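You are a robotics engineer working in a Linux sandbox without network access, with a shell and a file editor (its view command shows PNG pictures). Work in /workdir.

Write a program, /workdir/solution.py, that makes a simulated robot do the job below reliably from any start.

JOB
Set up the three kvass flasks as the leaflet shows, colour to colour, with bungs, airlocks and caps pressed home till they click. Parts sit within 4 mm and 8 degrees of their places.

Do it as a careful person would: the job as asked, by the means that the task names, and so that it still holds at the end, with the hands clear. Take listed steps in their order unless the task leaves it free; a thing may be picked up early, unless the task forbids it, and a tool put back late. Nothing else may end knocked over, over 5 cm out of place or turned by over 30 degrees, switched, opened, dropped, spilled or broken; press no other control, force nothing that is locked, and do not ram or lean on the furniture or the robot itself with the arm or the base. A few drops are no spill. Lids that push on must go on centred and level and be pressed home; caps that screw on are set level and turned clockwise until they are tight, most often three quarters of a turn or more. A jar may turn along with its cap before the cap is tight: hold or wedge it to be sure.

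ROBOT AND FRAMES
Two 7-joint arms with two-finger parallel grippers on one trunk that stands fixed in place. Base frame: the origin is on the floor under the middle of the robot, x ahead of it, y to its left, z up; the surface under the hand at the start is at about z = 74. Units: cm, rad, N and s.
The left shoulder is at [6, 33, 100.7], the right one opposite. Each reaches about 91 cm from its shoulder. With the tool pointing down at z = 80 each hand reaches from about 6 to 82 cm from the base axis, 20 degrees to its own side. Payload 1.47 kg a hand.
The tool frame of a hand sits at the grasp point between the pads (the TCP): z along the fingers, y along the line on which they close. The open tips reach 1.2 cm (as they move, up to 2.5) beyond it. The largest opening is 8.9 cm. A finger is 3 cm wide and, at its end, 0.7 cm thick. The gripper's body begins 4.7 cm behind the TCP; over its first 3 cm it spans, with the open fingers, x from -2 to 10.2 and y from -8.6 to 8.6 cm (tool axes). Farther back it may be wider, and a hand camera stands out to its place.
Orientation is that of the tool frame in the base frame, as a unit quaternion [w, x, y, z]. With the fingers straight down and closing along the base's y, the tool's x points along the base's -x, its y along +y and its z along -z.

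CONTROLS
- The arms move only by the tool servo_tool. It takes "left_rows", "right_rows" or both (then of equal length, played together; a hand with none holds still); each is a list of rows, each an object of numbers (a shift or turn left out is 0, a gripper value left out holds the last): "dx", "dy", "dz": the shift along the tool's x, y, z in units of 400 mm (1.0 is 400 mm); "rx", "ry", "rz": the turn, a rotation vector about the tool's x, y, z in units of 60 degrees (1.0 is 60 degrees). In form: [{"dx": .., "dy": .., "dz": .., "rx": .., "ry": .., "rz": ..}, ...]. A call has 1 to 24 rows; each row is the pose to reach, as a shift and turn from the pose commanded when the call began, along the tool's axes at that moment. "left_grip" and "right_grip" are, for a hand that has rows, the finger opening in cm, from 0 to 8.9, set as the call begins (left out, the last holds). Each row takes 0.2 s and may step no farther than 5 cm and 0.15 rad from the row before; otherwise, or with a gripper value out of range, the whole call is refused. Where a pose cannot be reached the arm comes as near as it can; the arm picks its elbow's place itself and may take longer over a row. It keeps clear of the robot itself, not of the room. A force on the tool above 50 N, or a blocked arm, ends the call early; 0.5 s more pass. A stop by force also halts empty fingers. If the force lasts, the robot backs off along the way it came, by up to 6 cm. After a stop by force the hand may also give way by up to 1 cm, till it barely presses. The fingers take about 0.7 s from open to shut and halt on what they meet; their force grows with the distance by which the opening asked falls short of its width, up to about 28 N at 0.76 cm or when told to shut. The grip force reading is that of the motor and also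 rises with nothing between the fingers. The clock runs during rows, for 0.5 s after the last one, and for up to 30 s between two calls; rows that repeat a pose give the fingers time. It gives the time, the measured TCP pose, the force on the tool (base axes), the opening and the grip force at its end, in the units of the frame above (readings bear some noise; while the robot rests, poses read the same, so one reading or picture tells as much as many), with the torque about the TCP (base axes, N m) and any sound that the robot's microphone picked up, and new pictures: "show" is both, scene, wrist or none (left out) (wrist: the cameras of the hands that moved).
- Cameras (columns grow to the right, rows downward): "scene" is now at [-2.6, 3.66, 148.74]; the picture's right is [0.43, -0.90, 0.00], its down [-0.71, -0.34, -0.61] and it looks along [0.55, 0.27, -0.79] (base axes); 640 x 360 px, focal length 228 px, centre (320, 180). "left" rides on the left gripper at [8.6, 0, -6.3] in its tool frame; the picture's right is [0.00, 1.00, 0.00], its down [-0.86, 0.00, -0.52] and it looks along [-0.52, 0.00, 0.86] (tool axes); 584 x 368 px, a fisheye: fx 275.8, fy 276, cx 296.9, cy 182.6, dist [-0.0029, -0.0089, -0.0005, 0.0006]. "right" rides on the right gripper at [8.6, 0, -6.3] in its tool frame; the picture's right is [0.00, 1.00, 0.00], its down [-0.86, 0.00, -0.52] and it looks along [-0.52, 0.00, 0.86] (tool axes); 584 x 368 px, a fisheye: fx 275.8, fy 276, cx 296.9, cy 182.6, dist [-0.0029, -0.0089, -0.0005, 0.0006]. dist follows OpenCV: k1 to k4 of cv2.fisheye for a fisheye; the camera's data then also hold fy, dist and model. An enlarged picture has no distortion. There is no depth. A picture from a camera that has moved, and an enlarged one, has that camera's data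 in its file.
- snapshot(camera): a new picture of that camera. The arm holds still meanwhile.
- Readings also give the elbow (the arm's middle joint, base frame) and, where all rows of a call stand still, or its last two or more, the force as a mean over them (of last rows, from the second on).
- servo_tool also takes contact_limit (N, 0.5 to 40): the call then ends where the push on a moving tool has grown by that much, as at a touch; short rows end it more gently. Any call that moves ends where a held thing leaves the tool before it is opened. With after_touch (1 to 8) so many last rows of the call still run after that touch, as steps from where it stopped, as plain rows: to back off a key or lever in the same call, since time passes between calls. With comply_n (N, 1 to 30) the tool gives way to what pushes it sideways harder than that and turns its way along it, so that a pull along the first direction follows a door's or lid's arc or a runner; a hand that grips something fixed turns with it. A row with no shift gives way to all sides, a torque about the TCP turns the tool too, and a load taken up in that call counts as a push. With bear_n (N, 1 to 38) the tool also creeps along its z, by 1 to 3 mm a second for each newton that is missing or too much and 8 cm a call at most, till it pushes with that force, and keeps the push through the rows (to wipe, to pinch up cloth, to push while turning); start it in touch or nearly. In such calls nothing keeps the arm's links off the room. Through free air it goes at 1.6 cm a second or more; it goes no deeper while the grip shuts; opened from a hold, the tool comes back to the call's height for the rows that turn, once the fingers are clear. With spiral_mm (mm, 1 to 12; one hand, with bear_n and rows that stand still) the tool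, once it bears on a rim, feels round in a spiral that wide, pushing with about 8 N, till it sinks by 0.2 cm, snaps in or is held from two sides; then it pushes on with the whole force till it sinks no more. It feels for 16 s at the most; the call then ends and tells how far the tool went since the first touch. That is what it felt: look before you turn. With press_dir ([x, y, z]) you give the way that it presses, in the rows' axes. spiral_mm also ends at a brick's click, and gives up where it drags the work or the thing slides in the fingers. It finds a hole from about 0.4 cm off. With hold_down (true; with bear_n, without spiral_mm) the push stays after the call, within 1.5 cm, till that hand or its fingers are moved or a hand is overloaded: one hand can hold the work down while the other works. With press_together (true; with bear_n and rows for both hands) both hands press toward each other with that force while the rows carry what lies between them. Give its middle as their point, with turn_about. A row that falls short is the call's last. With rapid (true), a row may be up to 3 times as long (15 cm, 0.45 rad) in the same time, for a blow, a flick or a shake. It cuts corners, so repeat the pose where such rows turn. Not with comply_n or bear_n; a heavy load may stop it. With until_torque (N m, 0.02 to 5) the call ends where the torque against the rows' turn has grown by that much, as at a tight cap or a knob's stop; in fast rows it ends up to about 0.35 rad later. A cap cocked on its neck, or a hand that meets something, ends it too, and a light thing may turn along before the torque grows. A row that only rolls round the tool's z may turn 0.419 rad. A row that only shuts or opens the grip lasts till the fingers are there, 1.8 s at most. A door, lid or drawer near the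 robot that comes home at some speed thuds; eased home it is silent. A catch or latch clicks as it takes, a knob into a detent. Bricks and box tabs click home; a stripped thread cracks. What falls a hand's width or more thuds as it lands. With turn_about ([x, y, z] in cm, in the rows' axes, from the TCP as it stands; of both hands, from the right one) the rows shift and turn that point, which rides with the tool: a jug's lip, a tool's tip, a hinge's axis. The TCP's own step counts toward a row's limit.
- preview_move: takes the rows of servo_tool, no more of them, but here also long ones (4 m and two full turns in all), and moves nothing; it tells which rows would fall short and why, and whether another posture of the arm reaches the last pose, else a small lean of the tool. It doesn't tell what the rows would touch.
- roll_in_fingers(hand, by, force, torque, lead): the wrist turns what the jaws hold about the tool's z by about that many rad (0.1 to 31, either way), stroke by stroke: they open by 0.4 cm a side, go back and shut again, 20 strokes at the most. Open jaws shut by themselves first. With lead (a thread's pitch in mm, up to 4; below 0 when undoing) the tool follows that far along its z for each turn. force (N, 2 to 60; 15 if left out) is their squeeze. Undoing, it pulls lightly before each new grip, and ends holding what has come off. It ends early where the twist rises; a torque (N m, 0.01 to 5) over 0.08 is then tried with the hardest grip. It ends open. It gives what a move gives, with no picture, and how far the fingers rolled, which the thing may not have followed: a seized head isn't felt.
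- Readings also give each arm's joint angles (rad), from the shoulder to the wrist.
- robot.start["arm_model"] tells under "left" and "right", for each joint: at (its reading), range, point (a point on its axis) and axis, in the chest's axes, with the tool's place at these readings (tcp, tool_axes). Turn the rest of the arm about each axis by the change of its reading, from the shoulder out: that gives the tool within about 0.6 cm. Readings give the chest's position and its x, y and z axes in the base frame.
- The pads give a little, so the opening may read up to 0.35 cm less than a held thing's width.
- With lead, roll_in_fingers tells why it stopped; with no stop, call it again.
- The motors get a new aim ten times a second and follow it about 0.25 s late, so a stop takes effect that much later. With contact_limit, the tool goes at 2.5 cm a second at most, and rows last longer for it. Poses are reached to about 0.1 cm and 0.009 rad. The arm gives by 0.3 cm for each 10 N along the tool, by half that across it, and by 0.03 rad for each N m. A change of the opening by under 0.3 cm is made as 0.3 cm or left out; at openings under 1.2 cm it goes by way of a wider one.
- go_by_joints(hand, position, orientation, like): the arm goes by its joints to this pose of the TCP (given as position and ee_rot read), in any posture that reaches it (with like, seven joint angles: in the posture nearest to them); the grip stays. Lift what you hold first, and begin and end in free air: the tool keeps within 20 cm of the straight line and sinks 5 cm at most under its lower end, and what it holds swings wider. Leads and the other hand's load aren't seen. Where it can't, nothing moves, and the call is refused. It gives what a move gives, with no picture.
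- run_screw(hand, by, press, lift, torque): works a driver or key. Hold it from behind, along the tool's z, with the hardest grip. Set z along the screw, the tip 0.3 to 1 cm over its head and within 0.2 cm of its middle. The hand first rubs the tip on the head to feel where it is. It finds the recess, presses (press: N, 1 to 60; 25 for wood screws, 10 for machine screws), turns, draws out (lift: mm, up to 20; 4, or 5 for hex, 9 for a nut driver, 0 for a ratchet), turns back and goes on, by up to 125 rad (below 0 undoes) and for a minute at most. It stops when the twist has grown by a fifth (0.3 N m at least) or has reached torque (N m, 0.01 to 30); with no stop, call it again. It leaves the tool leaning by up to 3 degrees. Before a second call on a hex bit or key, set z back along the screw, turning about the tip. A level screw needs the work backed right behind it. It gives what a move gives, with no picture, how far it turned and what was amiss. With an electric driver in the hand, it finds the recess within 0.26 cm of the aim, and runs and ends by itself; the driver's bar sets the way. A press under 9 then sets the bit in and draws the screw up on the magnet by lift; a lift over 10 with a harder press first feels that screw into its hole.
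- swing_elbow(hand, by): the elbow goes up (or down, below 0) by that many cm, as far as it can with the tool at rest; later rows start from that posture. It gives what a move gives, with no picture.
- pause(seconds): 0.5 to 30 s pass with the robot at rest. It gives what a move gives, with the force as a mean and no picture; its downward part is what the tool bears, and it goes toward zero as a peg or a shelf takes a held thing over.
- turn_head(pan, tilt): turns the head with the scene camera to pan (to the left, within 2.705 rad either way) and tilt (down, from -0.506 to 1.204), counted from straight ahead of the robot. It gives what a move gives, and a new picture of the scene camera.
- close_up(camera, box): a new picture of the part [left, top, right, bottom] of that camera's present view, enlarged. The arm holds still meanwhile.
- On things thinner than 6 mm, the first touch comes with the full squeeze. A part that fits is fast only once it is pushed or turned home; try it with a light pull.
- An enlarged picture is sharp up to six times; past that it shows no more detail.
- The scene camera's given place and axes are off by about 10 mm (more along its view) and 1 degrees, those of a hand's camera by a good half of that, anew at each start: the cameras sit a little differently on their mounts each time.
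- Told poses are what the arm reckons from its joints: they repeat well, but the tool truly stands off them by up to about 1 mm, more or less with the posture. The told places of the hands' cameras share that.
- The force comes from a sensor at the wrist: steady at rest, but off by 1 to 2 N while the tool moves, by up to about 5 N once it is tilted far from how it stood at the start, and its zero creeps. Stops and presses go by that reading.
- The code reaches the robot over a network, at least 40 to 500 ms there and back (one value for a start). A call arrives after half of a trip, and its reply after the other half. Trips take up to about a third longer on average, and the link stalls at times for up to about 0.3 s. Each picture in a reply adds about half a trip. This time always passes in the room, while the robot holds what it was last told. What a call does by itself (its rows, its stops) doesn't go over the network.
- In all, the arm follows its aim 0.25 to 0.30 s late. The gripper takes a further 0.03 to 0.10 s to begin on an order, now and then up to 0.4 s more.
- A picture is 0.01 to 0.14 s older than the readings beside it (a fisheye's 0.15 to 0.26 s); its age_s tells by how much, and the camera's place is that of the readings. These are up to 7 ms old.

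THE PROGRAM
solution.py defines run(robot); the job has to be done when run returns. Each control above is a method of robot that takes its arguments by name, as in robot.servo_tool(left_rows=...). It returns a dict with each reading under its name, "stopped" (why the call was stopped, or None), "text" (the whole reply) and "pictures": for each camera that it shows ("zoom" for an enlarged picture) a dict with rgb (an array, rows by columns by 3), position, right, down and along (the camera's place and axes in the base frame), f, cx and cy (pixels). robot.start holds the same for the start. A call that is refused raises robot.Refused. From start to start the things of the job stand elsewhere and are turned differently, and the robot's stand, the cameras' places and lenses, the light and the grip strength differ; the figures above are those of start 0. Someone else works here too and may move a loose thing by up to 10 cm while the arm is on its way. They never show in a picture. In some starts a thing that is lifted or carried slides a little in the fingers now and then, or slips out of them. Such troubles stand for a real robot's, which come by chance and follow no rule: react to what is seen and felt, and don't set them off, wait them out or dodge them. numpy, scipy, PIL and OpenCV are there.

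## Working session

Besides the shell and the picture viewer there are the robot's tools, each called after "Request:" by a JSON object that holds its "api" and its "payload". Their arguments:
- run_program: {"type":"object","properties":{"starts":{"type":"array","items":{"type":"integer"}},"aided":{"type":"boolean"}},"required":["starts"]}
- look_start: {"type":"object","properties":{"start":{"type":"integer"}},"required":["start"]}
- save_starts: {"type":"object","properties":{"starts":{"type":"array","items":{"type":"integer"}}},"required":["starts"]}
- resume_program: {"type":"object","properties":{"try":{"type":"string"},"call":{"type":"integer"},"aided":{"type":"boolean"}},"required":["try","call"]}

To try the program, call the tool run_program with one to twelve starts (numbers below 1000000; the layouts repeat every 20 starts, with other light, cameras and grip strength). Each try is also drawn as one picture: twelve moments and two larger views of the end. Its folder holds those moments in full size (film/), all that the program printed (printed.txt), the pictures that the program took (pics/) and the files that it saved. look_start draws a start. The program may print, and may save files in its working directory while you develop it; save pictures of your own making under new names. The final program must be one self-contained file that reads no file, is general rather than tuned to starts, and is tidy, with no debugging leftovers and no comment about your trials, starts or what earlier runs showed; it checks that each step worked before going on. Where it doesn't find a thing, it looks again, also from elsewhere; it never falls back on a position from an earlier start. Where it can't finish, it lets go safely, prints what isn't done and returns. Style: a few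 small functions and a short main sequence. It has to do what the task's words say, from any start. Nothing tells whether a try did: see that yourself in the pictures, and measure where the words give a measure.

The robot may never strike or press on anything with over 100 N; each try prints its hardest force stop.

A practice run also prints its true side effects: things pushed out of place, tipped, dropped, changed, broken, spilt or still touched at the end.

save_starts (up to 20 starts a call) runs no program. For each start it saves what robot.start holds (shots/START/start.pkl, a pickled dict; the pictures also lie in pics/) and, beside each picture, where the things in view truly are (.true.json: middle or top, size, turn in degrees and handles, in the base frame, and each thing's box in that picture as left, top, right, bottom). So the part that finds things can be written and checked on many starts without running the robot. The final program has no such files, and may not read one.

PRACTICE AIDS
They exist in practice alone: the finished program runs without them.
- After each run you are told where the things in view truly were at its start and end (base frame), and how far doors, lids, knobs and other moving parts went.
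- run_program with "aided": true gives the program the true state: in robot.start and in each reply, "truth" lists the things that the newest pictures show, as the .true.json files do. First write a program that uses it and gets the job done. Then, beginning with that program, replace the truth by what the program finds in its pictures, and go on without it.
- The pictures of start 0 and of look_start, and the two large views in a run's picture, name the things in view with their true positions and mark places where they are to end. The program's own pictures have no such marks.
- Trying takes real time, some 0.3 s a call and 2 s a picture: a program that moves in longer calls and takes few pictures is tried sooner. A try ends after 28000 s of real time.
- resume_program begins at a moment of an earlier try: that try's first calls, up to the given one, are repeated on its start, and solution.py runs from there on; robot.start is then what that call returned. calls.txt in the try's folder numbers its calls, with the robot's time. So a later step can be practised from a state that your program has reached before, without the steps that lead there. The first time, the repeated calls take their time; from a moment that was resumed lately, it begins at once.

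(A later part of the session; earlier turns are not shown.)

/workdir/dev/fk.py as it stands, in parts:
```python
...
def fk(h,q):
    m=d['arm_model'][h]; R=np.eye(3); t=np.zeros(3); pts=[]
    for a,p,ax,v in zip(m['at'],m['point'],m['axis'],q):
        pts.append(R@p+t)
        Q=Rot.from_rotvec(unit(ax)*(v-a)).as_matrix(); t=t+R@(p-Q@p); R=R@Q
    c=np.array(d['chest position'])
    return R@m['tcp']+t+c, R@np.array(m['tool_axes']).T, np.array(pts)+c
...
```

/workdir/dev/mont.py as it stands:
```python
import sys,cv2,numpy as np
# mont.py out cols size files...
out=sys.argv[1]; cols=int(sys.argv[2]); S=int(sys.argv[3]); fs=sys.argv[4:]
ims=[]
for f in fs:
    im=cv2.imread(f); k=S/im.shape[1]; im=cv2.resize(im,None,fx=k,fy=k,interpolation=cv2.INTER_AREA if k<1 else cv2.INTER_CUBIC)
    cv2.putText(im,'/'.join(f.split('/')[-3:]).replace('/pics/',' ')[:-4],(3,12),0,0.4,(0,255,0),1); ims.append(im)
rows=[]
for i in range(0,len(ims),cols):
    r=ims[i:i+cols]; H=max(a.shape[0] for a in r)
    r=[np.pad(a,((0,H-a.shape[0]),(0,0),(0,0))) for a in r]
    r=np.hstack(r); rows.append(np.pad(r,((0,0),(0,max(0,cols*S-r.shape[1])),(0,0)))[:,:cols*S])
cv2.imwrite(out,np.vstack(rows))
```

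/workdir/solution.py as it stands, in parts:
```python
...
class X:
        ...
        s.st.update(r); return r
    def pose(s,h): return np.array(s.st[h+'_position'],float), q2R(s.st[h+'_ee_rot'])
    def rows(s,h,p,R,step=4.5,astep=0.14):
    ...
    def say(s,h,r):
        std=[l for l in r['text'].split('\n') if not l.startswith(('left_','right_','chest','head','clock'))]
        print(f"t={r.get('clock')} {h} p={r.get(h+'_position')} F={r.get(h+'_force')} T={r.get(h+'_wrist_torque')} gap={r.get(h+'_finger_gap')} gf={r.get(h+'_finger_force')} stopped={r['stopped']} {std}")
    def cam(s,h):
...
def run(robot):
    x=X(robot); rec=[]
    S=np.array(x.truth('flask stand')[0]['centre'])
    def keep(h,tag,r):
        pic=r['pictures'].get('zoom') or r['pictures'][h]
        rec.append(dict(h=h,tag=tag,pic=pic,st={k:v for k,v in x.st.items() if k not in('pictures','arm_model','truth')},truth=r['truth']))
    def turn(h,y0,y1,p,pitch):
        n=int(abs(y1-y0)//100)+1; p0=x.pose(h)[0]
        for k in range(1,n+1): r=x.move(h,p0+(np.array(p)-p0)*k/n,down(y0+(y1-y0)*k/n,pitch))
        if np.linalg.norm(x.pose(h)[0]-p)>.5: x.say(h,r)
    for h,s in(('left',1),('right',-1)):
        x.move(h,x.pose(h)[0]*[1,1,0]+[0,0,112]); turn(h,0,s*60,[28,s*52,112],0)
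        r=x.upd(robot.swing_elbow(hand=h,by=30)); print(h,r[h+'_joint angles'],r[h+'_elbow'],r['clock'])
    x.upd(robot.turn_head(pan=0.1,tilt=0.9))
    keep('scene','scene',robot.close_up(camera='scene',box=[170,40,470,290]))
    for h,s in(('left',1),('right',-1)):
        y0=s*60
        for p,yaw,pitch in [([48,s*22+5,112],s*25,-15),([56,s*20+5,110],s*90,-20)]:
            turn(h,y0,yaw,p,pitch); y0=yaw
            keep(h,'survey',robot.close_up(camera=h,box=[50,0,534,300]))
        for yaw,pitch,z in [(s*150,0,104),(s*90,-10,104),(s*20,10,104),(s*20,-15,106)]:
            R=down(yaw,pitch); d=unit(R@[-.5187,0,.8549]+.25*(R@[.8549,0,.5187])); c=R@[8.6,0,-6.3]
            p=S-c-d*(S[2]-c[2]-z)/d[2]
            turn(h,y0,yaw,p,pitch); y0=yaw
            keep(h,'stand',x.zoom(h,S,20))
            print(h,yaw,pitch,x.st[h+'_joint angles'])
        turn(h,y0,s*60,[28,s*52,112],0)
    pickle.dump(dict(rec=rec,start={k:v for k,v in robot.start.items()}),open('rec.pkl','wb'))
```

View /workdir/dev/layouts.png

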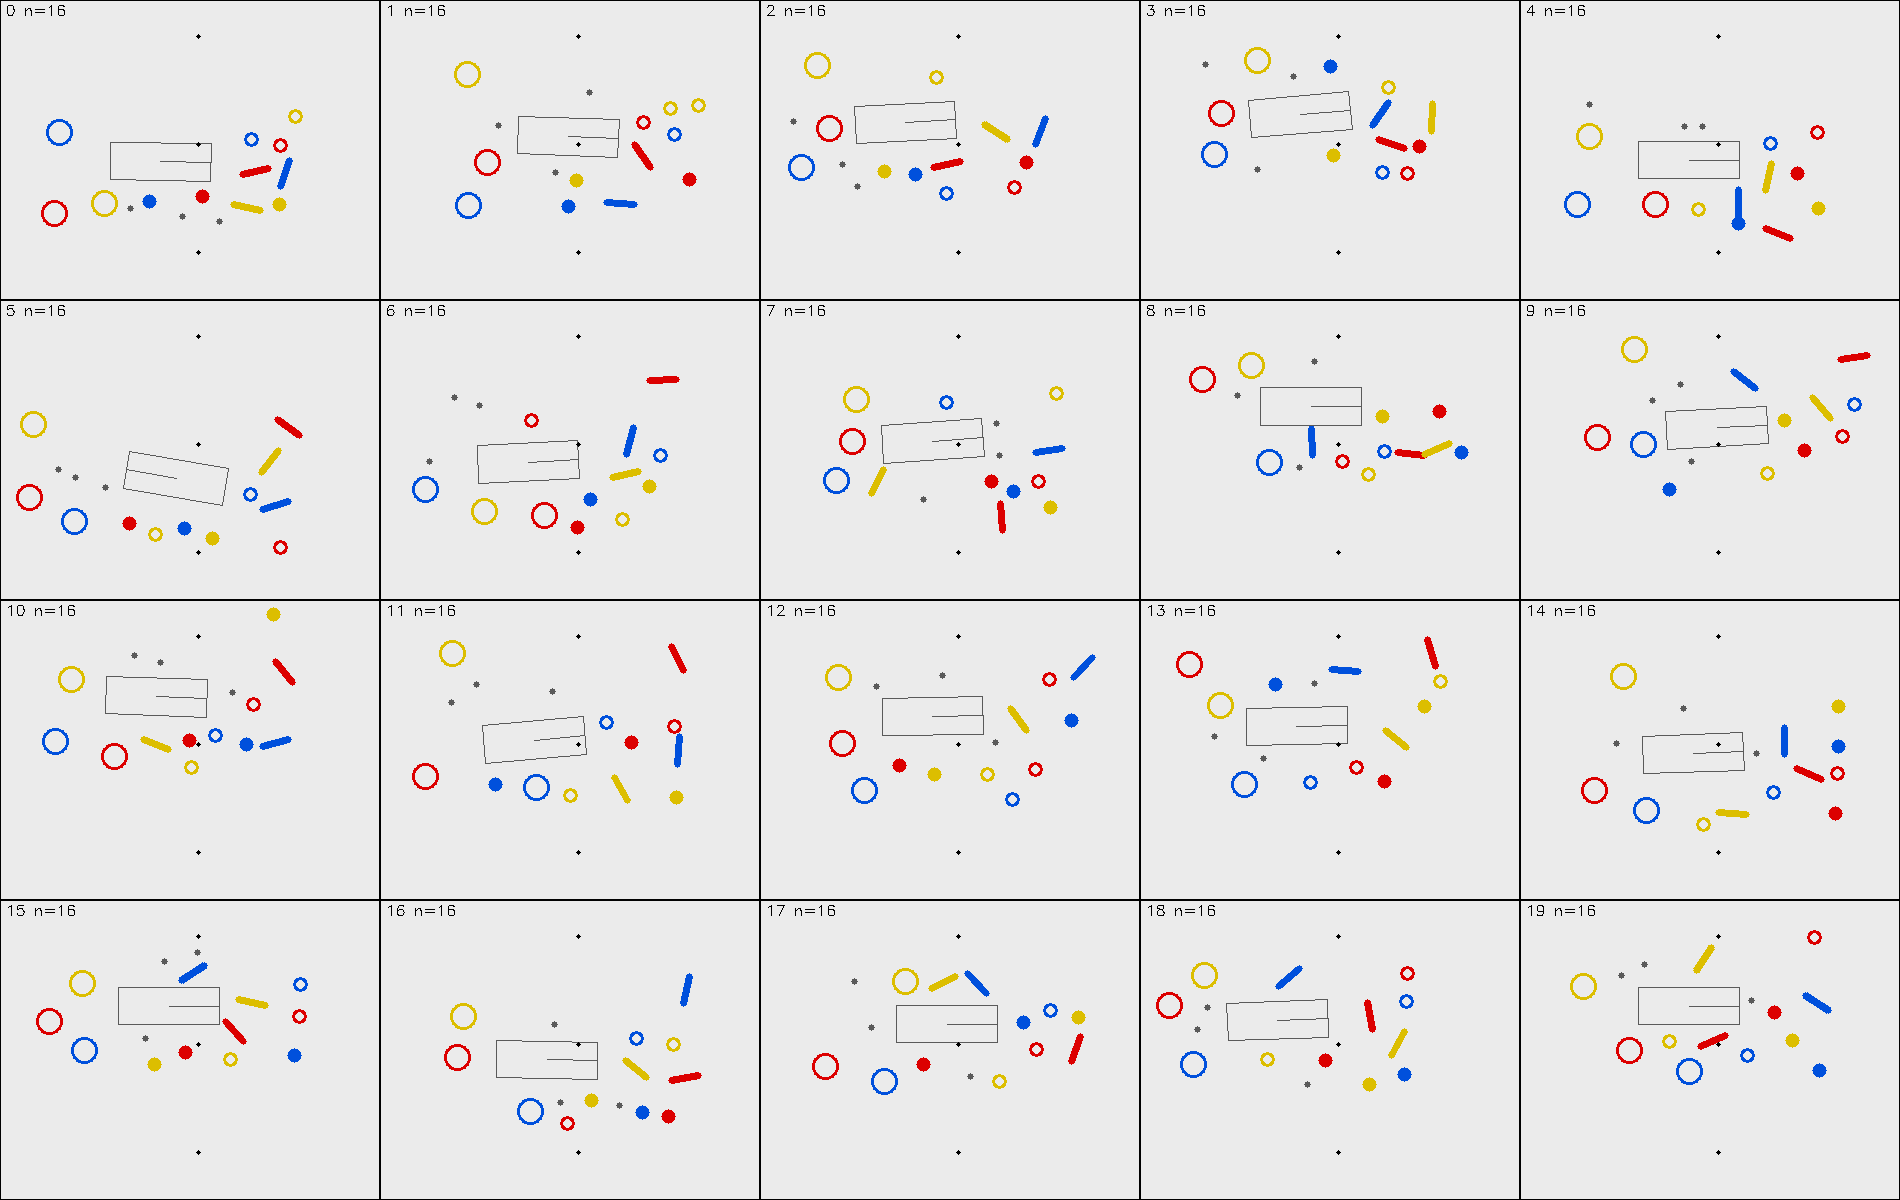

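```bash
cd /workdir && python3 dev/mont.py dev/m.png 4 440 runs/009_start0/pics/{028,046,059,077,079,091,097,109,126}_zoom.png runs/009_start0/pics/{002_left,051_right,084_right}.png && python3 dev/mont.py dev/m2.png 4 440 runs/010_start1/pics/*_zoom.png
```

```text
(no output)
```

View /workdir/dev/m.png

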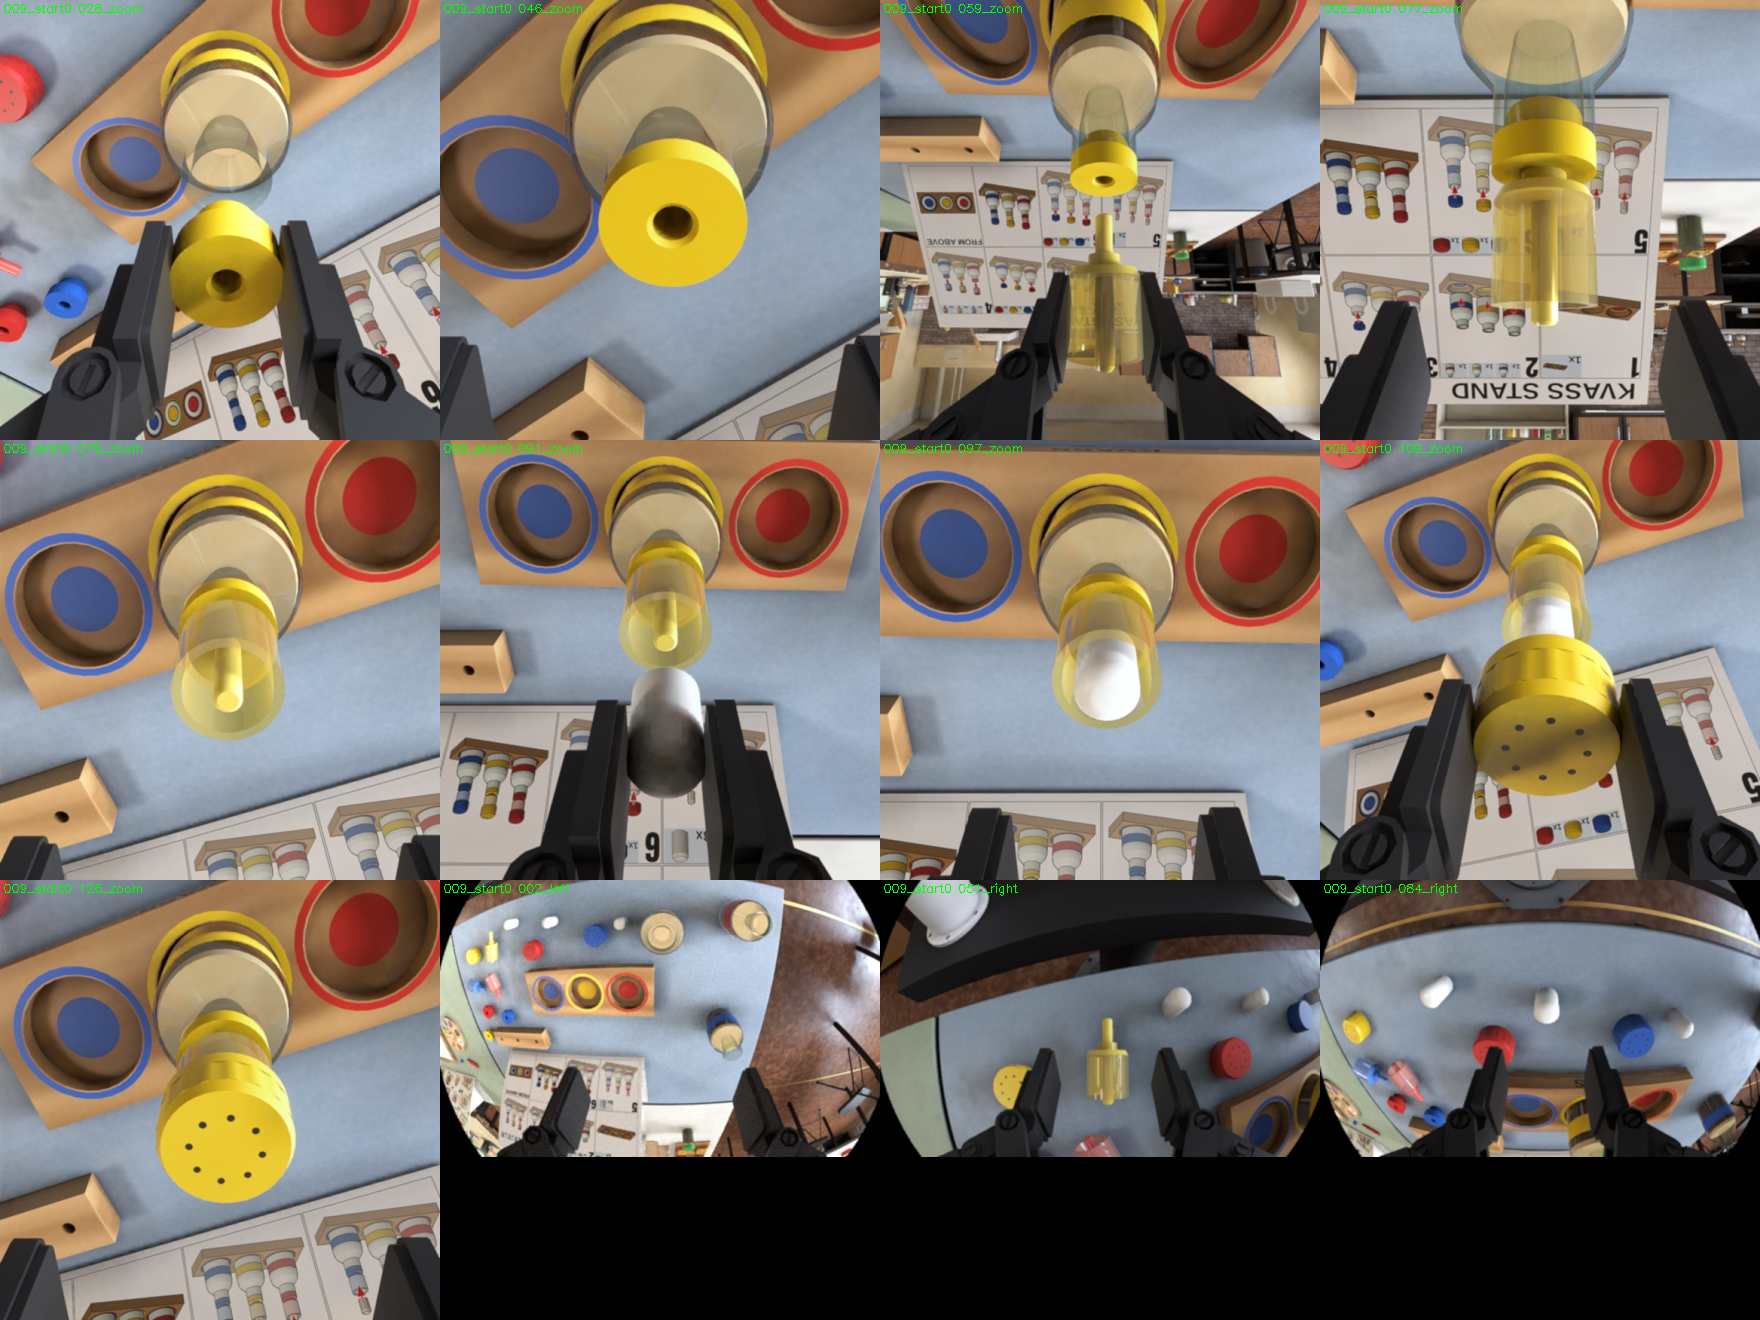

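View /workdir/dev/m2.png

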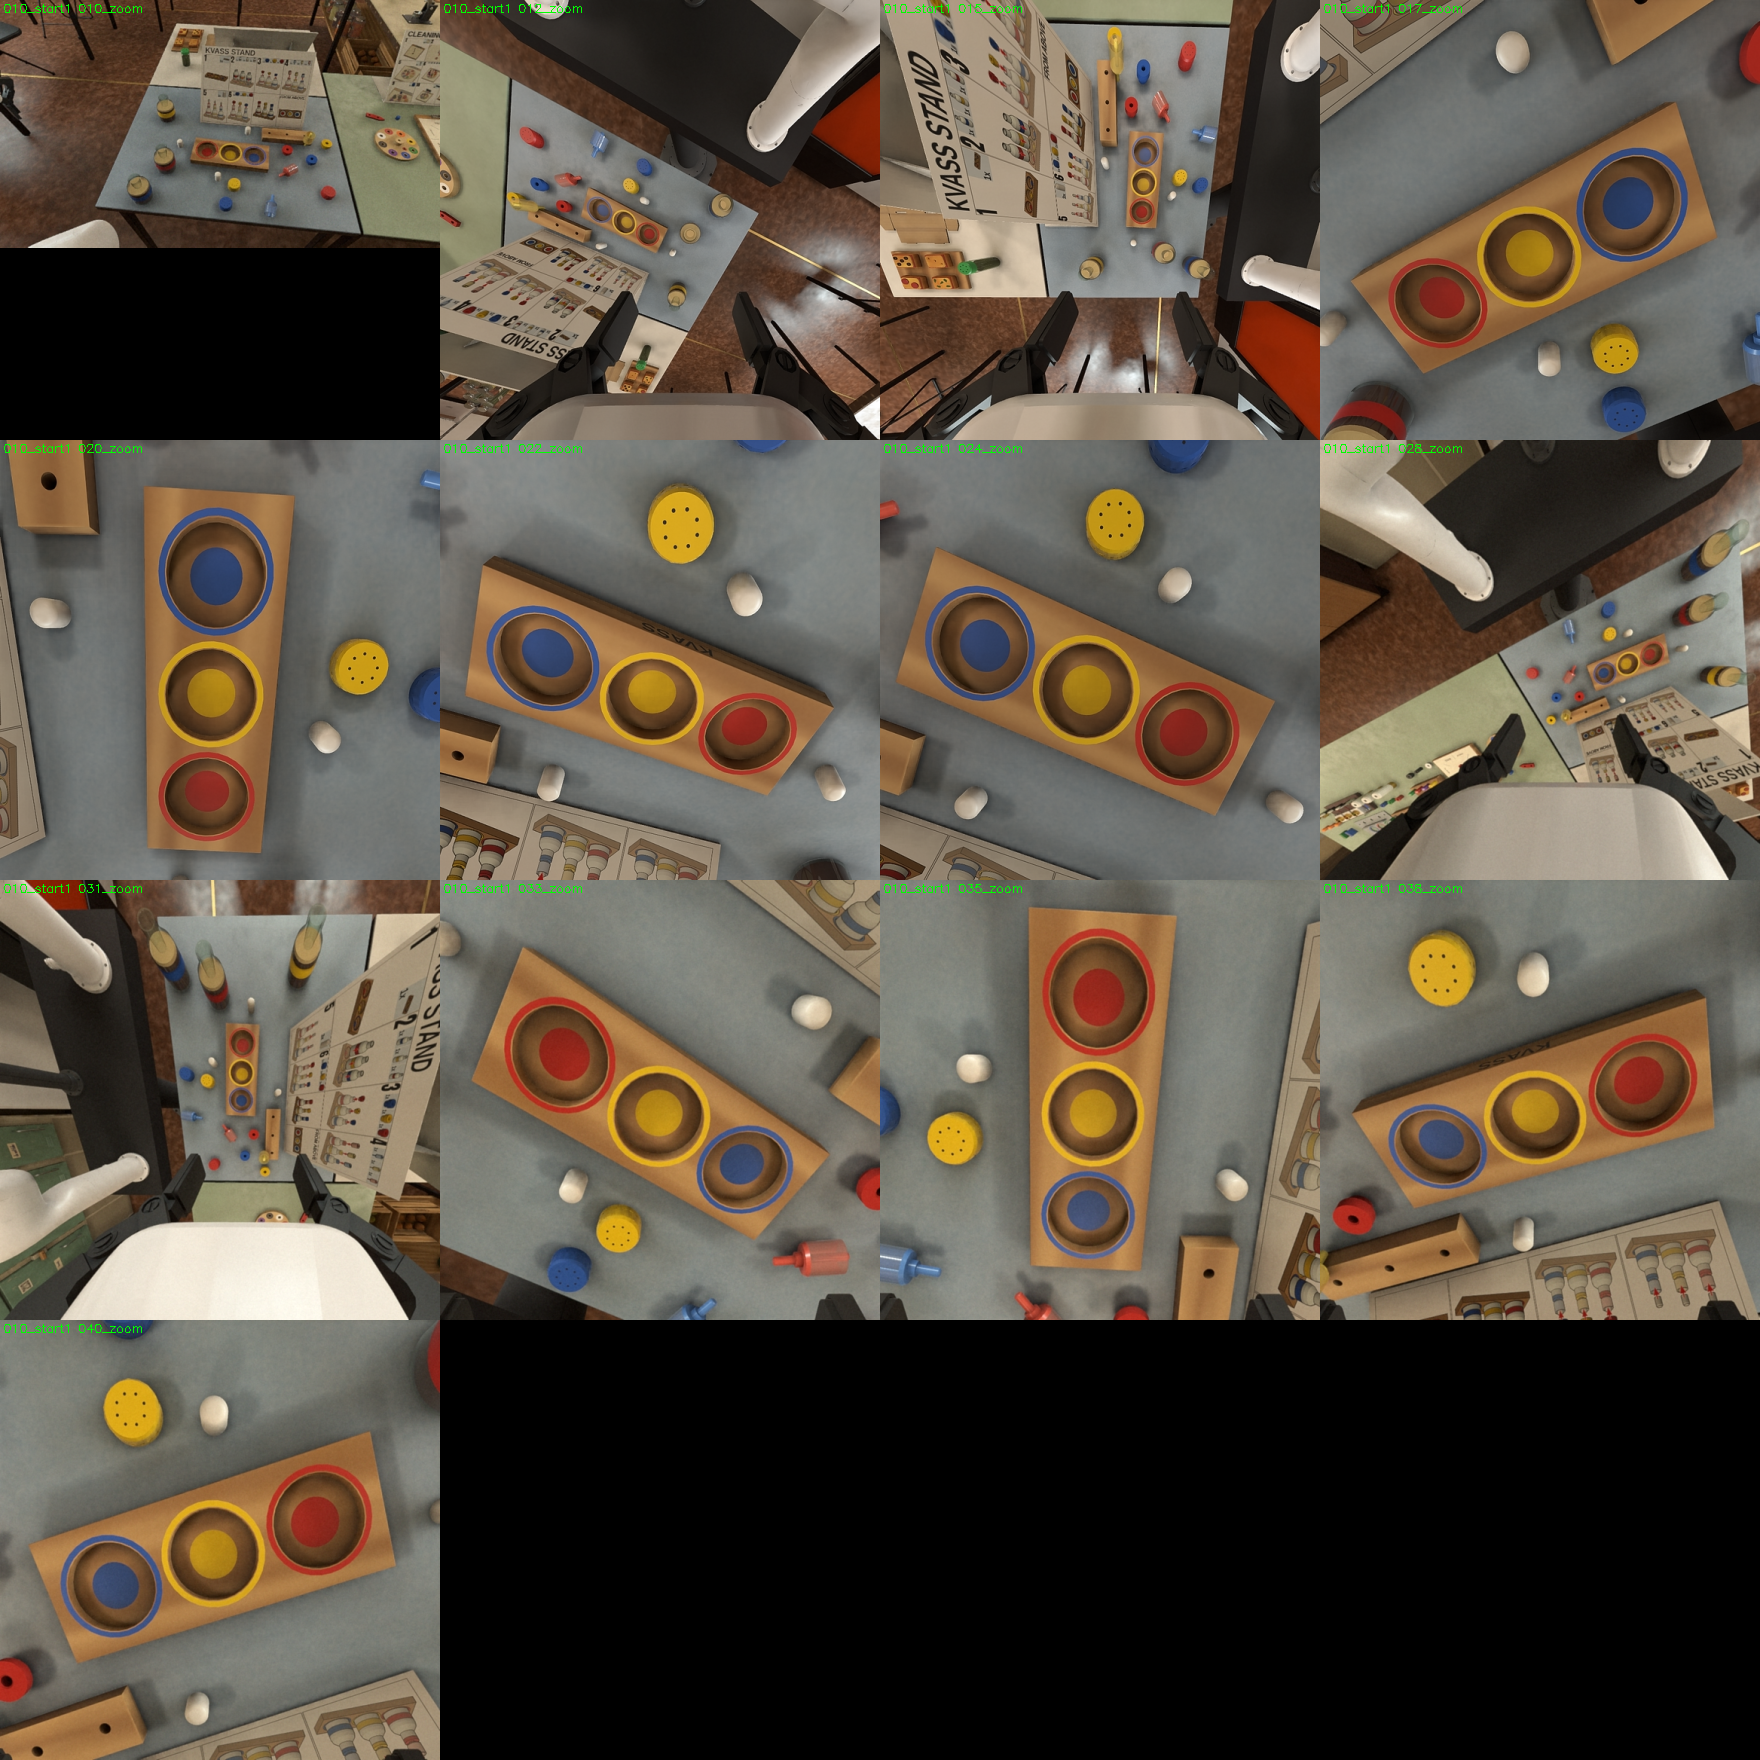

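```bash
mkdir -p /workdir/src && cd /workdir && cat > src/a_base.py <<'E'
"""Sets up three kvass flasks: flasks, bungs, airlocks, float bells, dust caps.

Lengths are in cm, angles of the tool in degrees, all in the robot's base frame.
"""
import itertools
from dataclasses import dataclass, replace

import cv2
import numpy as np
from scipy.spatial.transform import Rotation

UP = np.array([0.0, 0.0, 1.0])
COLOURS = ("red", "yellow", "blue")


class Trouble(Exception):
    """A step did not work out."""


# ---------------------------------------------------------------- geometry

def unit(v):
    return v / np.maximum(np.linalg.norm(v, axis=-1, keepdims=True), 1e-9)


def apart(a, b):
    """Horizontal distance."""
    return float(np.hypot(a[0] - b[0], a[1] - b[1]))


def heading(degrees):
    return np.array([np.cos(np.radians(degrees)), np.sin(np.radians(degrees)), 0.0])


def azimuth(v):
    return float(np.degrees(np.arctan2(v[1], v[0])))


def wrap(degrees):
    return (degrees + 180) % 360 - 180


def attitude(yaw, pitch):
    """Tool axes with the jaws closing level; a positive pitch tilts the fingers away from the camera."""
    return Rotation.from_euler("ZY", [yaw, -pitch], degrees=True).as_matrix() * [-1, 1, -1]


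@dataclass
class Pose:
    """Place of the grasp point and attitude of the tool; yaw counts on past a half turn."""
    p: np.ndarray
    yaw: float
    pitch: float

    @property
    def R(self):
        return attitude(self.yaw, self.pitch)

    def shifted(self, by):
        return replace(self, p=self.p + by)

    def at_height(self, z):
        return self.shifted(UP * (z - self.p[2]))

    def towards(self, other, shift, turn):
        """Evenly spaced poses up to the other one, no more than a shift and a turn apart."""
        way, yaw, pitch = other.p - self.p, other.yaw - self.yaw, other.pitch - self.pitch
        n = int(max(np.linalg.norm(way) / shift, np.hypot(yaw, pitch) / turn)) + 1
        return [Pose(self.p + way * t, self.yaw + yaw * t, self.pitch + pitch * t) for t in np.arange(1, n + 1) / n]


# ---------------------------------------------------------------- the arms

CAMERA_PLACE = np.array([8.6, 0.0, -6.3])
CAMERA_AXES = np.array([[0, 1, 0], [-0.8549, 0, -0.5187], [-0.5187, 0, 0.8549]]).T
REST_JOINTS = [-0.35, -0.63, -0.23, 2.14, -0.14, 1.62, -2.63]
OPEN = 8.9


class Arm:
    def __init__(self, robot, name):
        self.robot, self.name = robot, name
        self.side = 1 if name == "left" else -1
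        self.shoulder = robot.start["chest position"] + np.array(robot.start["arm_model"][name]["point"][0])
        self.rest = Pose(np.array([28.0, 52.0 * self.side, 112.0]), 60.0 * self.side, 0.0)
        self.lens = robot.start["pictures"][name]
        self.mount = np.zeros(6)
        self.sounds = ""
        self.note(robot.start)

    def note(self, reply):
        """Takes over the readings of a reply."""
        w, x, y, z = reply[self.name + "_ee_rot"]
        self.p, self.R = np.array(reply[self.name + "_position"], float), Rotation.from_quat([x, y, z, w]).as_matrix()
        self.force, self.gap = np.array(reply[self.name + "_force"], float), reply[self.name + "_finger_gap"]
        wound = azimuth(self.p - self.shoulder) + self.side * (180 + np.degrees(reply[self.name + "_joint angles"][6]))
        yaw = wound + wrap(azimuth(self.R[:, 1]) - 90 - wound)
        self.pose = Pose(self.p, yaw, float(np.degrees(np.arctan2(self.R[:, 2] @ heading(yaw), -self.R[2, 2]))))
        self.sounds += " ".join(line for line in reply["text"].splitlines() if line.startswith("heard"))
        return reply

    def rows(self, poses):
        steps = [np.r_[(q.p - self.p) @ self.R / 40, Rotation.from_matrix(self.R.T @ q.R).as_rotvec() * 3 / np.pi]
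                 for q in poses]
        return [dict(zip(("dx", "dy", "dz", "rx", "ry", "rz"), map(float, step))) for step in steps]

    def servo(self, rows, grip=None, **options):
        if grip is not None:
            options[self.name + "_grip"] = float(np.clip(grip, 0, OPEN))
        return self.note(self.robot.servo_tool(**{self.name + "_rows": rows}, **options))

    def move(self, *goals, step=4.0, settle=1, **options):
        """Goes through the goals in straight lines; tells whether it got there without a stop."""
        path = [self.pose]
        for goal in goals:
            path += path[-1].towards(goal, step, 7.0)
        path = path[1:] + path[-1:] * settle
        for first in range(0, len(path), 20):
            if self.servo(self.rows(path[first:first + 20]), **options)["stopped"]:
                return False
            if np.linalg.norm(self.p - path[first:first + 20][-1].p) > 0.8:
                return False
        return True

    def reaches(self, goals):
        """Whether the arm could go through the goals from where it is."""
        path = [self.pose]
        for goal in goals:
            path += path[-1].towards(goal, 80.0, 60.0)
        try:
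            return "every row is in reach" in self.robot.preview_move(**{self.name + "_rows": self.rows(path[1:])})["text"]
        except self.robot.Refused:
            return False

    def set_jaws(self, gap):
        self.servo([{"dx": 0.0}] * 4, grip=gap)

    def unwind(self):
        """From free air, brings the arm to its resting place with the elbow up and the wrist unwound."""
        x, y, z, w = Rotation.from_matrix(self.rest.R).as_quat()
        self.note(self.robot.go_by_joints(hand=self.name, position=self.rest.p.tolist(),
                                          orientation=[w, x, y, z], like=REST_JOINTS))

    def look(self, point, radius):
        """An enlarged picture of the hand's camera that shows so many cm round a point."""
        x, y, z = ((point - self.p) @ self.R - CAMERA_PLACE) @ CAMERA_AXES
        half, z = min(0.85, radius / max(z, 1.0)), max(z, 1.0)
        middle = np.clip([x / z, y / z], [-0.9, min(-0.8 + half / 2, 0)], [0.9, 0.6])
        corners = middle + half * np.array([[-1, -1], [-1, 1], [1, -1], [1, 1]])
        slope = np.maximum(np.linalg.norm(corners, axis=1, keepdims=True), 1e-6)
        u, v = (corners * np.arctan(slope) / slope * self.lens["f"] + [self.lens["cx"], self.lens["cy"]]).T
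        height, width = self.lens["rgb"].shape[:2]
        box = np.clip([u[:2].max(), v[::2].max(), u[2:].min(), v[1::2].min()], 0, [width, height] * 2)
        reply = self.robot.close_up(camera=self.name, box=[int(b) for b in box])
        return View(reply["pictures"]["zoom"], self)


def viewpoint(point, yaw, pitch, height):
    """The pose at that height from which the camera has the point well clear of the fingers."""
    R = attitude(yaw, pitch)
    sight = R @ CAMERA_AXES @ [0, -0.2, 1]
    camera = point - sight * (point[2] - height - (R @ CAMERA_PLACE)[2]) / sight[2]
    return Pose(camera - R @ CAMERA_PLACE, yaw, pitch)

E
cat > dev/c1.py <<'E'
import pickle
class View:
    def __init__(s,pic,arm): s.pic=pic; s.p=arm.p; s.R=arm.R; s.gap=arm.gap; s.hand=arm.name
def run(robot):
    rec=[]; arms=[Arm(robot,'left'),Arm(robot,'right')]
    T={}
    for t in robot.start['truth']: T[t['name'],tuple(t['centre'])]=t
    S=np.array([t for t in T.values() if t['name']=='flask stand'][0]['centre'])
    cu=robot.close_up
    def close_up(**k):
        r=cu(**k)
        for t in r['truth']: T[t['name'],tuple(t['centre'])]=t
        return r
    robot.close_up=close_up
    log=open('log.txt','w')
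    for a in arms:
        a.move(a.pose.at_height(max(a.p[2],112)))
        try: a.unwind()
        except robot.Refused as e: print('refused',e)
        r=robot.pause(seconds=.5); print(a.name,a.pose,r[a.name+'_joint angles'],r[a.name+'_elbow'],r['clock'],file=log)
    for a in arms:
        s=a.side
        V=[(np.array([50,8,74.])if s>0 else S+[-12,-14,0],30*s,-18,110,34),
           (S+([-4,24,0] if s>0 else [-2,-30,0]),70*s,-22,108,32),
           (S+([12,20,0] if s>0 else [16,-32,0]),(5 if s>0 else -25),-5,108,30),
           (S,150*s,-5,105,20),(S,90*s,-22,105,20),(S,15*s,12,105,22)]
        for P,yaw,pitch,z,rad in V:
            q=viewpoint(P,yaw,pitch,z); pv=a.reaches([q]); ok=a.move(q); v=a.look(P,rad)
            print(a.name,yaw,pitch,np.round(q.p,1),pv,ok,np.round(a.p-q.p,2),round(a.pose.yaw-yaw,1),v.pic['f'],v.pic['cx'],v.pic['cy'],file=log)
            rec.append(dict(v.__dict__))
        a.move(a.rest)
    pickle.dump(dict(rec=rec,truth=list(T.values())),open('rec.pkl','wb'))
E
cat src/a_base.py dev/c1.py > solution.py; python3 -c "import solution"
```

```text
(no output)
```

Request:
{"api": "run_program", "payload": {"starts": [5,10], "aided": true}}

```text
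start 5: the program ran to its end; ended at 65 s after 45 calls; force stops 0; side effects: none; picture: runs/011_start5/film.png
truly, at the start (base frame, cm): flask stand middle [40.4, 6.1, 75.4], turned 80.0 degrees; red kvass flask middle [35.2, 46.7, 79.9], turned -130.0 degrees; float bell middle [43.0, 38.7, 75.7], turned -143.0 degrees; yellow kvass flask middle [55.3, 45.6, 79.9], turned 135.0 degrees; float bell middle [40.7, 34.1, 75.7], turned -24.0 degrees; blue kvass flask middle [28.6, 34.4, 79.9], turned -53.0 degrees; float bell middle [37.9, 25.7, 75.7], turned -34.0 degrees; red bung middle [21.2, -23.0, 75.2], turned 65.0 degrees; red airlock middle [54.6, -25.1, 75.8], turned -128.0 degrees; red dust cap middle [28.0, 18.9, 75.2], turned 104.0 degrees; yellow bung middle [25.0, 11.8, 75.2], turned -24.0 degrees; yellow airlock middle [45.1, -20.1, 75.8], turned -38.0 degrees; yellow dust cap middle [23.8, -3.9, 75.2], turned -60.0 degrees; blue bung middle [36.0, -14.6, 75.2], turned -75.0 degrees; blue airlock middle [32.8, -21.6, 75.8], turned -73.0 degrees; blue dust cap middle [26.5, 3.7, 75.2], turned -36.0 degrees
truly, at the end (base frame, cm): flask stand middle [40.4, 6.1, 75.4], turned 80.0 degrees; red kvass flask middle [35.2, 46.7, 79.9], turned -130.0 degrees; float bell middle [43.0, 38.7, 75.7], turned -143.0 degrees; yellow kvass flask middle [55.3, 45.6, 79.9], turned 135.0 degrees; float bell middle [40.7, 34.1, 75.7], turned -24.0 degrees; blue kvass flask middle [28.6, 34.4, 79.9], turned -53.0 degrees; float bell middle [37.9, 25.7, 75.7], turned -34.0 degrees; red bung middle [21.2, -23.0, 75.2], turned 65.0 degrees; red airlock middle [54.6, -25.1, 75.8], turned -128.0 degrees; red dust cap middle [28.0, 18.9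, 75.2], turned 104.0 degrees; yellow bung middle [25.0, 11.8, 75.2], turned -24.0 degrees; yellow airlock middle [45.1, -20.1, 75.8], turned -38.0 degrees; yellow dust cap middle [23.8, -3.9, 75.2], turned -60.0 degrees; blue bung middle [36.0, -14.6, 75.2], turned -75.0 degrees; blue airlock middle [32.8, -21.6, 75.8], turned -73.0 degrees; blue dust cap middle [26.5, 3.7, 75.2], turned -36.0 degrees

start 10: the program ran to its end; ended at 58 s after 44 calls; force stops 0; side effects: none; picture: runs/011_start10/film.png
truly, at the start (base frame, cm): flask stand middle [63.1, 11.5, 75.4], turned -92.0 degrees; red kvass flask middle [46.4, 23.3, 79.9], turned 80.0 degrees; float bell middle [72.6, 10.5, 75.7], turned 122.0 degrees; yellow kvass flask middle [67.9, 35.1, 79.9], turned 162.0 degrees; float bell middle [64.4, -9.6, 75.7], turned -145.0 degrees; blue kvass flask middle [50.8, 39.7, 79.9], turned 12.0 degrees; float bell middle [74.6, 17.6, 75.7], turned -21.0 degrees; red bung middle [61.1, -15.4, 75.2], turned 118.0 degrees; red airlock middle [70.1, -23.9, 75.8], turned 39.0 degrees; red dust cap middle [51.0, 2.3, 75.2], turned 168.0 degrees; yellow bung middle [43.6, 1.9, 75.2], turned 122.0 degrees; yellow airlock middle [49.8, 11.6, 75.8], turned -112.0 degrees; yellow dust cap middle [85.9, -21.0, 75.2], turned 54.0 degrees; blue bung middle [52.3, -4.8, 75.2], turned -33.0 degrees; blue airlock middle [50.3, -21.6, 75.8], turned -75.0 degrees; blue dust cap middle [49.8, -13.4, 75.2], turned 20.0 degrees
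truly, at the end (base frame, cm): flask stand middle [63.1, 11.5, 75.4], turned -92.0 degrees; red kvass flask middle [46.4, 23.3, 79.9], turned 80.0 degrees; float bell middle [72.6, 10.5, 75.7], turned 122.0 degrees; yellow kvass flask middle [67.9, 35.1, 79.9], turned 162.0 degrees; float bell middle [64.4, -9.6, 75.7], turned -145.0 degrees; blue kvass flask middle [50.8, 39.7, 79.9], turned 12.0 degrees; float bell middle [74.6, 17.6, 75.7], turned -21.0 degrees; red bung middle [61.1, -15.4, 75.2], turned 118.0 degrees; red airlock middle [70.1, -23.9, 75.8], turned 39.0 degrees; red dust cap middle [51.0, 2.3, 75.2], turned 168.0 degrees; yellow bung middle [43.6, 1.9, 75.2], turned 122.0 degrees; yellow airlock middle [49.8, 11.6, 75.8], turned -112.0 degrees; yellow dust cap middle [85.9, -21.0, 75.2], turned 54.0 degrees; blue bung middle [52.3, -4.8, 75.2], turned -33.0 degrees; blue airlock middle [50.3, -21.6, 75.8], turned -75.0 degrees; blue dust cap middle [49.8, -13.4, 75.2], turned 20.0 degrees
```

```bash
cd /workdir && cat runs/011_start5/log.txt runs/011_start10/log.txt; python3 dev/mont.py dev/m.png 6 300 runs/011_start5/pics/*_zoom.png runs/011_start10/pics/*_zoom.png; python3 -c "
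import pickle
d=pickle.load(open('runs/011_start5/rec.pkl','rb')); print(d['truth'][0]); print(len(d['truth']))"
```

```text
left Pose(p=array([ 28.01,  52.  , 111.98]), yaw=np.float64(59.74559258488486), pitch=0.09938144083254784) [-0.319, -0.641, -0.251, 2.143, -0.15, 1.621, -2.627] [-7.1, 30.0, 127.18] 9.2
right Pose(p=array([ 28.15, -51.97, 112.03]), yaw=np.float64(-60.00139826577609), pitch=-0.04194258900330851) [-0.305, -0.637, -0.258, 2.138, -0.154, 1.625, -2.618] [-7.08, -30.31, 127.28] 14.2
left 30 -18 [ 54.1  10.4 110. ] True True [0.17 0.1  0.01] 0.0 381.9 292.8 359.2
left 70 -22 [ 38.8  36.8 108. ] True True [-0.1   0.03 -0.06] 0.3 378.6 292.9 356.8
left 5 -5 [ 49.9  25.9 108. ] True True [-0.02 -0.11 -0.04] -0.1 393.8 294.1 364.9
left 150 -5 [ 41.9   5.2 105. ] True True [ 0.04  0.06 -0.01] -0.3 541.0 291.4 401.5
left 90 -22 [ 40.4  13.1 105. ] True True [-0.06 -0.05 -0.01] 0.2 551.3 293.0 402.4
left 15 12 [ 29.3   3.1 105. ] True True [-0.02 -0.02 -0.01] -0.2 516.1 294.3 399.0
right -30 -18 [ 32.5 -10.3 110. ] True True [-0.12 -0.07  0.05] -0.1 372.0 292.8 354.1
right -70 -22 [ 40.8 -30.6 108. ] True True [-0.04  0.06 -0.03] 0.1 378.6 292.9 356.8
right -25 -5 [ 54.1 -24.8 108. ] True True [ 0.06 -0.02 -0.05] -0.2 393.8 291.6 365.8
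right -150 -5 [ 41.9   7.  105. ] True True [-0.14 -0.13  0.06] 0.1 536.3 293.0 406.2
right -90 -22 [ 40.4  -0.9 105. ] True True [0.01 0.03 0.01] 0.2 550.3 295.9 405.2
right -15 12 [ 29.3   9.1 105. ] True True [ 0.07  0.06 -0.05] -0.3 516.1 294.3 399.0
left Pose(p=array([ 27.99,  51.98, 111.96]), yaw=np.float64(59.84500745101536), pitch=0.015001367450360358) [-0.311, -0.641, -0.255, 2.143, -0.155, 1.625, -2.621] [-7.21, 30.2, 127.17] 5.2
right Pose(p=array([ 28.06, -51.97, 111.96]), yaw=np.float64(-59.84471040386104), pitch=-0.14142439539849735) [-0.312, -0.635, -0.253, 2.14, -0.152, 1.625, -2.621] [-7.1, -30.2, 127.3] 10.6
left 30 -18 [ 54.1  10.4 110. ] True True [0.12 0.08 0.18] 0.1 381.9 292.8 360.2
left 70 -22 [ 61.5  42.2 108. ] True True [-0.02  0.07 -0.01] -0.1 378.6 292.9 356.8
left 5 -5 [ 72.6  31.3 108. ] False False [-8.42  8.19 -0.1 ] 49.2 400.4 430.1 332.2
left 150 -5 [ 64.6  10.6 105. ] True True [-0.19 -0.1   0.04] -0.2 537.2 295.8 403.7
left 90 -22 [ 63.1  18.5 105. ] True True [0.05 0.07 0.01] -0.2 553.0 294.5 405.5
left 15 12 [ 52.    8.5 105. ] True True [ 0.04 -0.02 -0.02] 0.0 515.0 294.4 401.5
right -30 -18 [ 55.2  -4.9 110. ] True True [ 0.07 -0.14  0.2 ] -0.2 373.8 294.2 356.4
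right -70 -22 [ 63.5 -25.2 108. ] True True [-0.01  0.02 -0.07] -0.1 378.6 292.9 357.8
right -25 -5 [ 76.8 -19.4 108. ] False False [-10.38  -4.46  -0.09] -35.5 405.2 165.6 292.1
right -150 -5 [ 64.6  12.4 105. ] False False [ 0.17 -8.51  0.57] 20.7 522.3 390.1 472.8
right -90 -22 [ 63.1   4.5 105. ] True True [-0.1   0.01 -0.06] -0.0 550.3 293.0 405.0
right -15 12 [ 52.   14.5 105. ] False False [ 7.58 -7.01  0.  ] -52.4 489.8 227.0 405.3
{'name': 'flask stand', 'centre': [40.4, 6.1, 75.4], 'size': [28.0, 10.4, 2.9], 'yaw': 80.0, 'tilt': 0, 'foot_top_z': [74.0, 76.9]}
16
```

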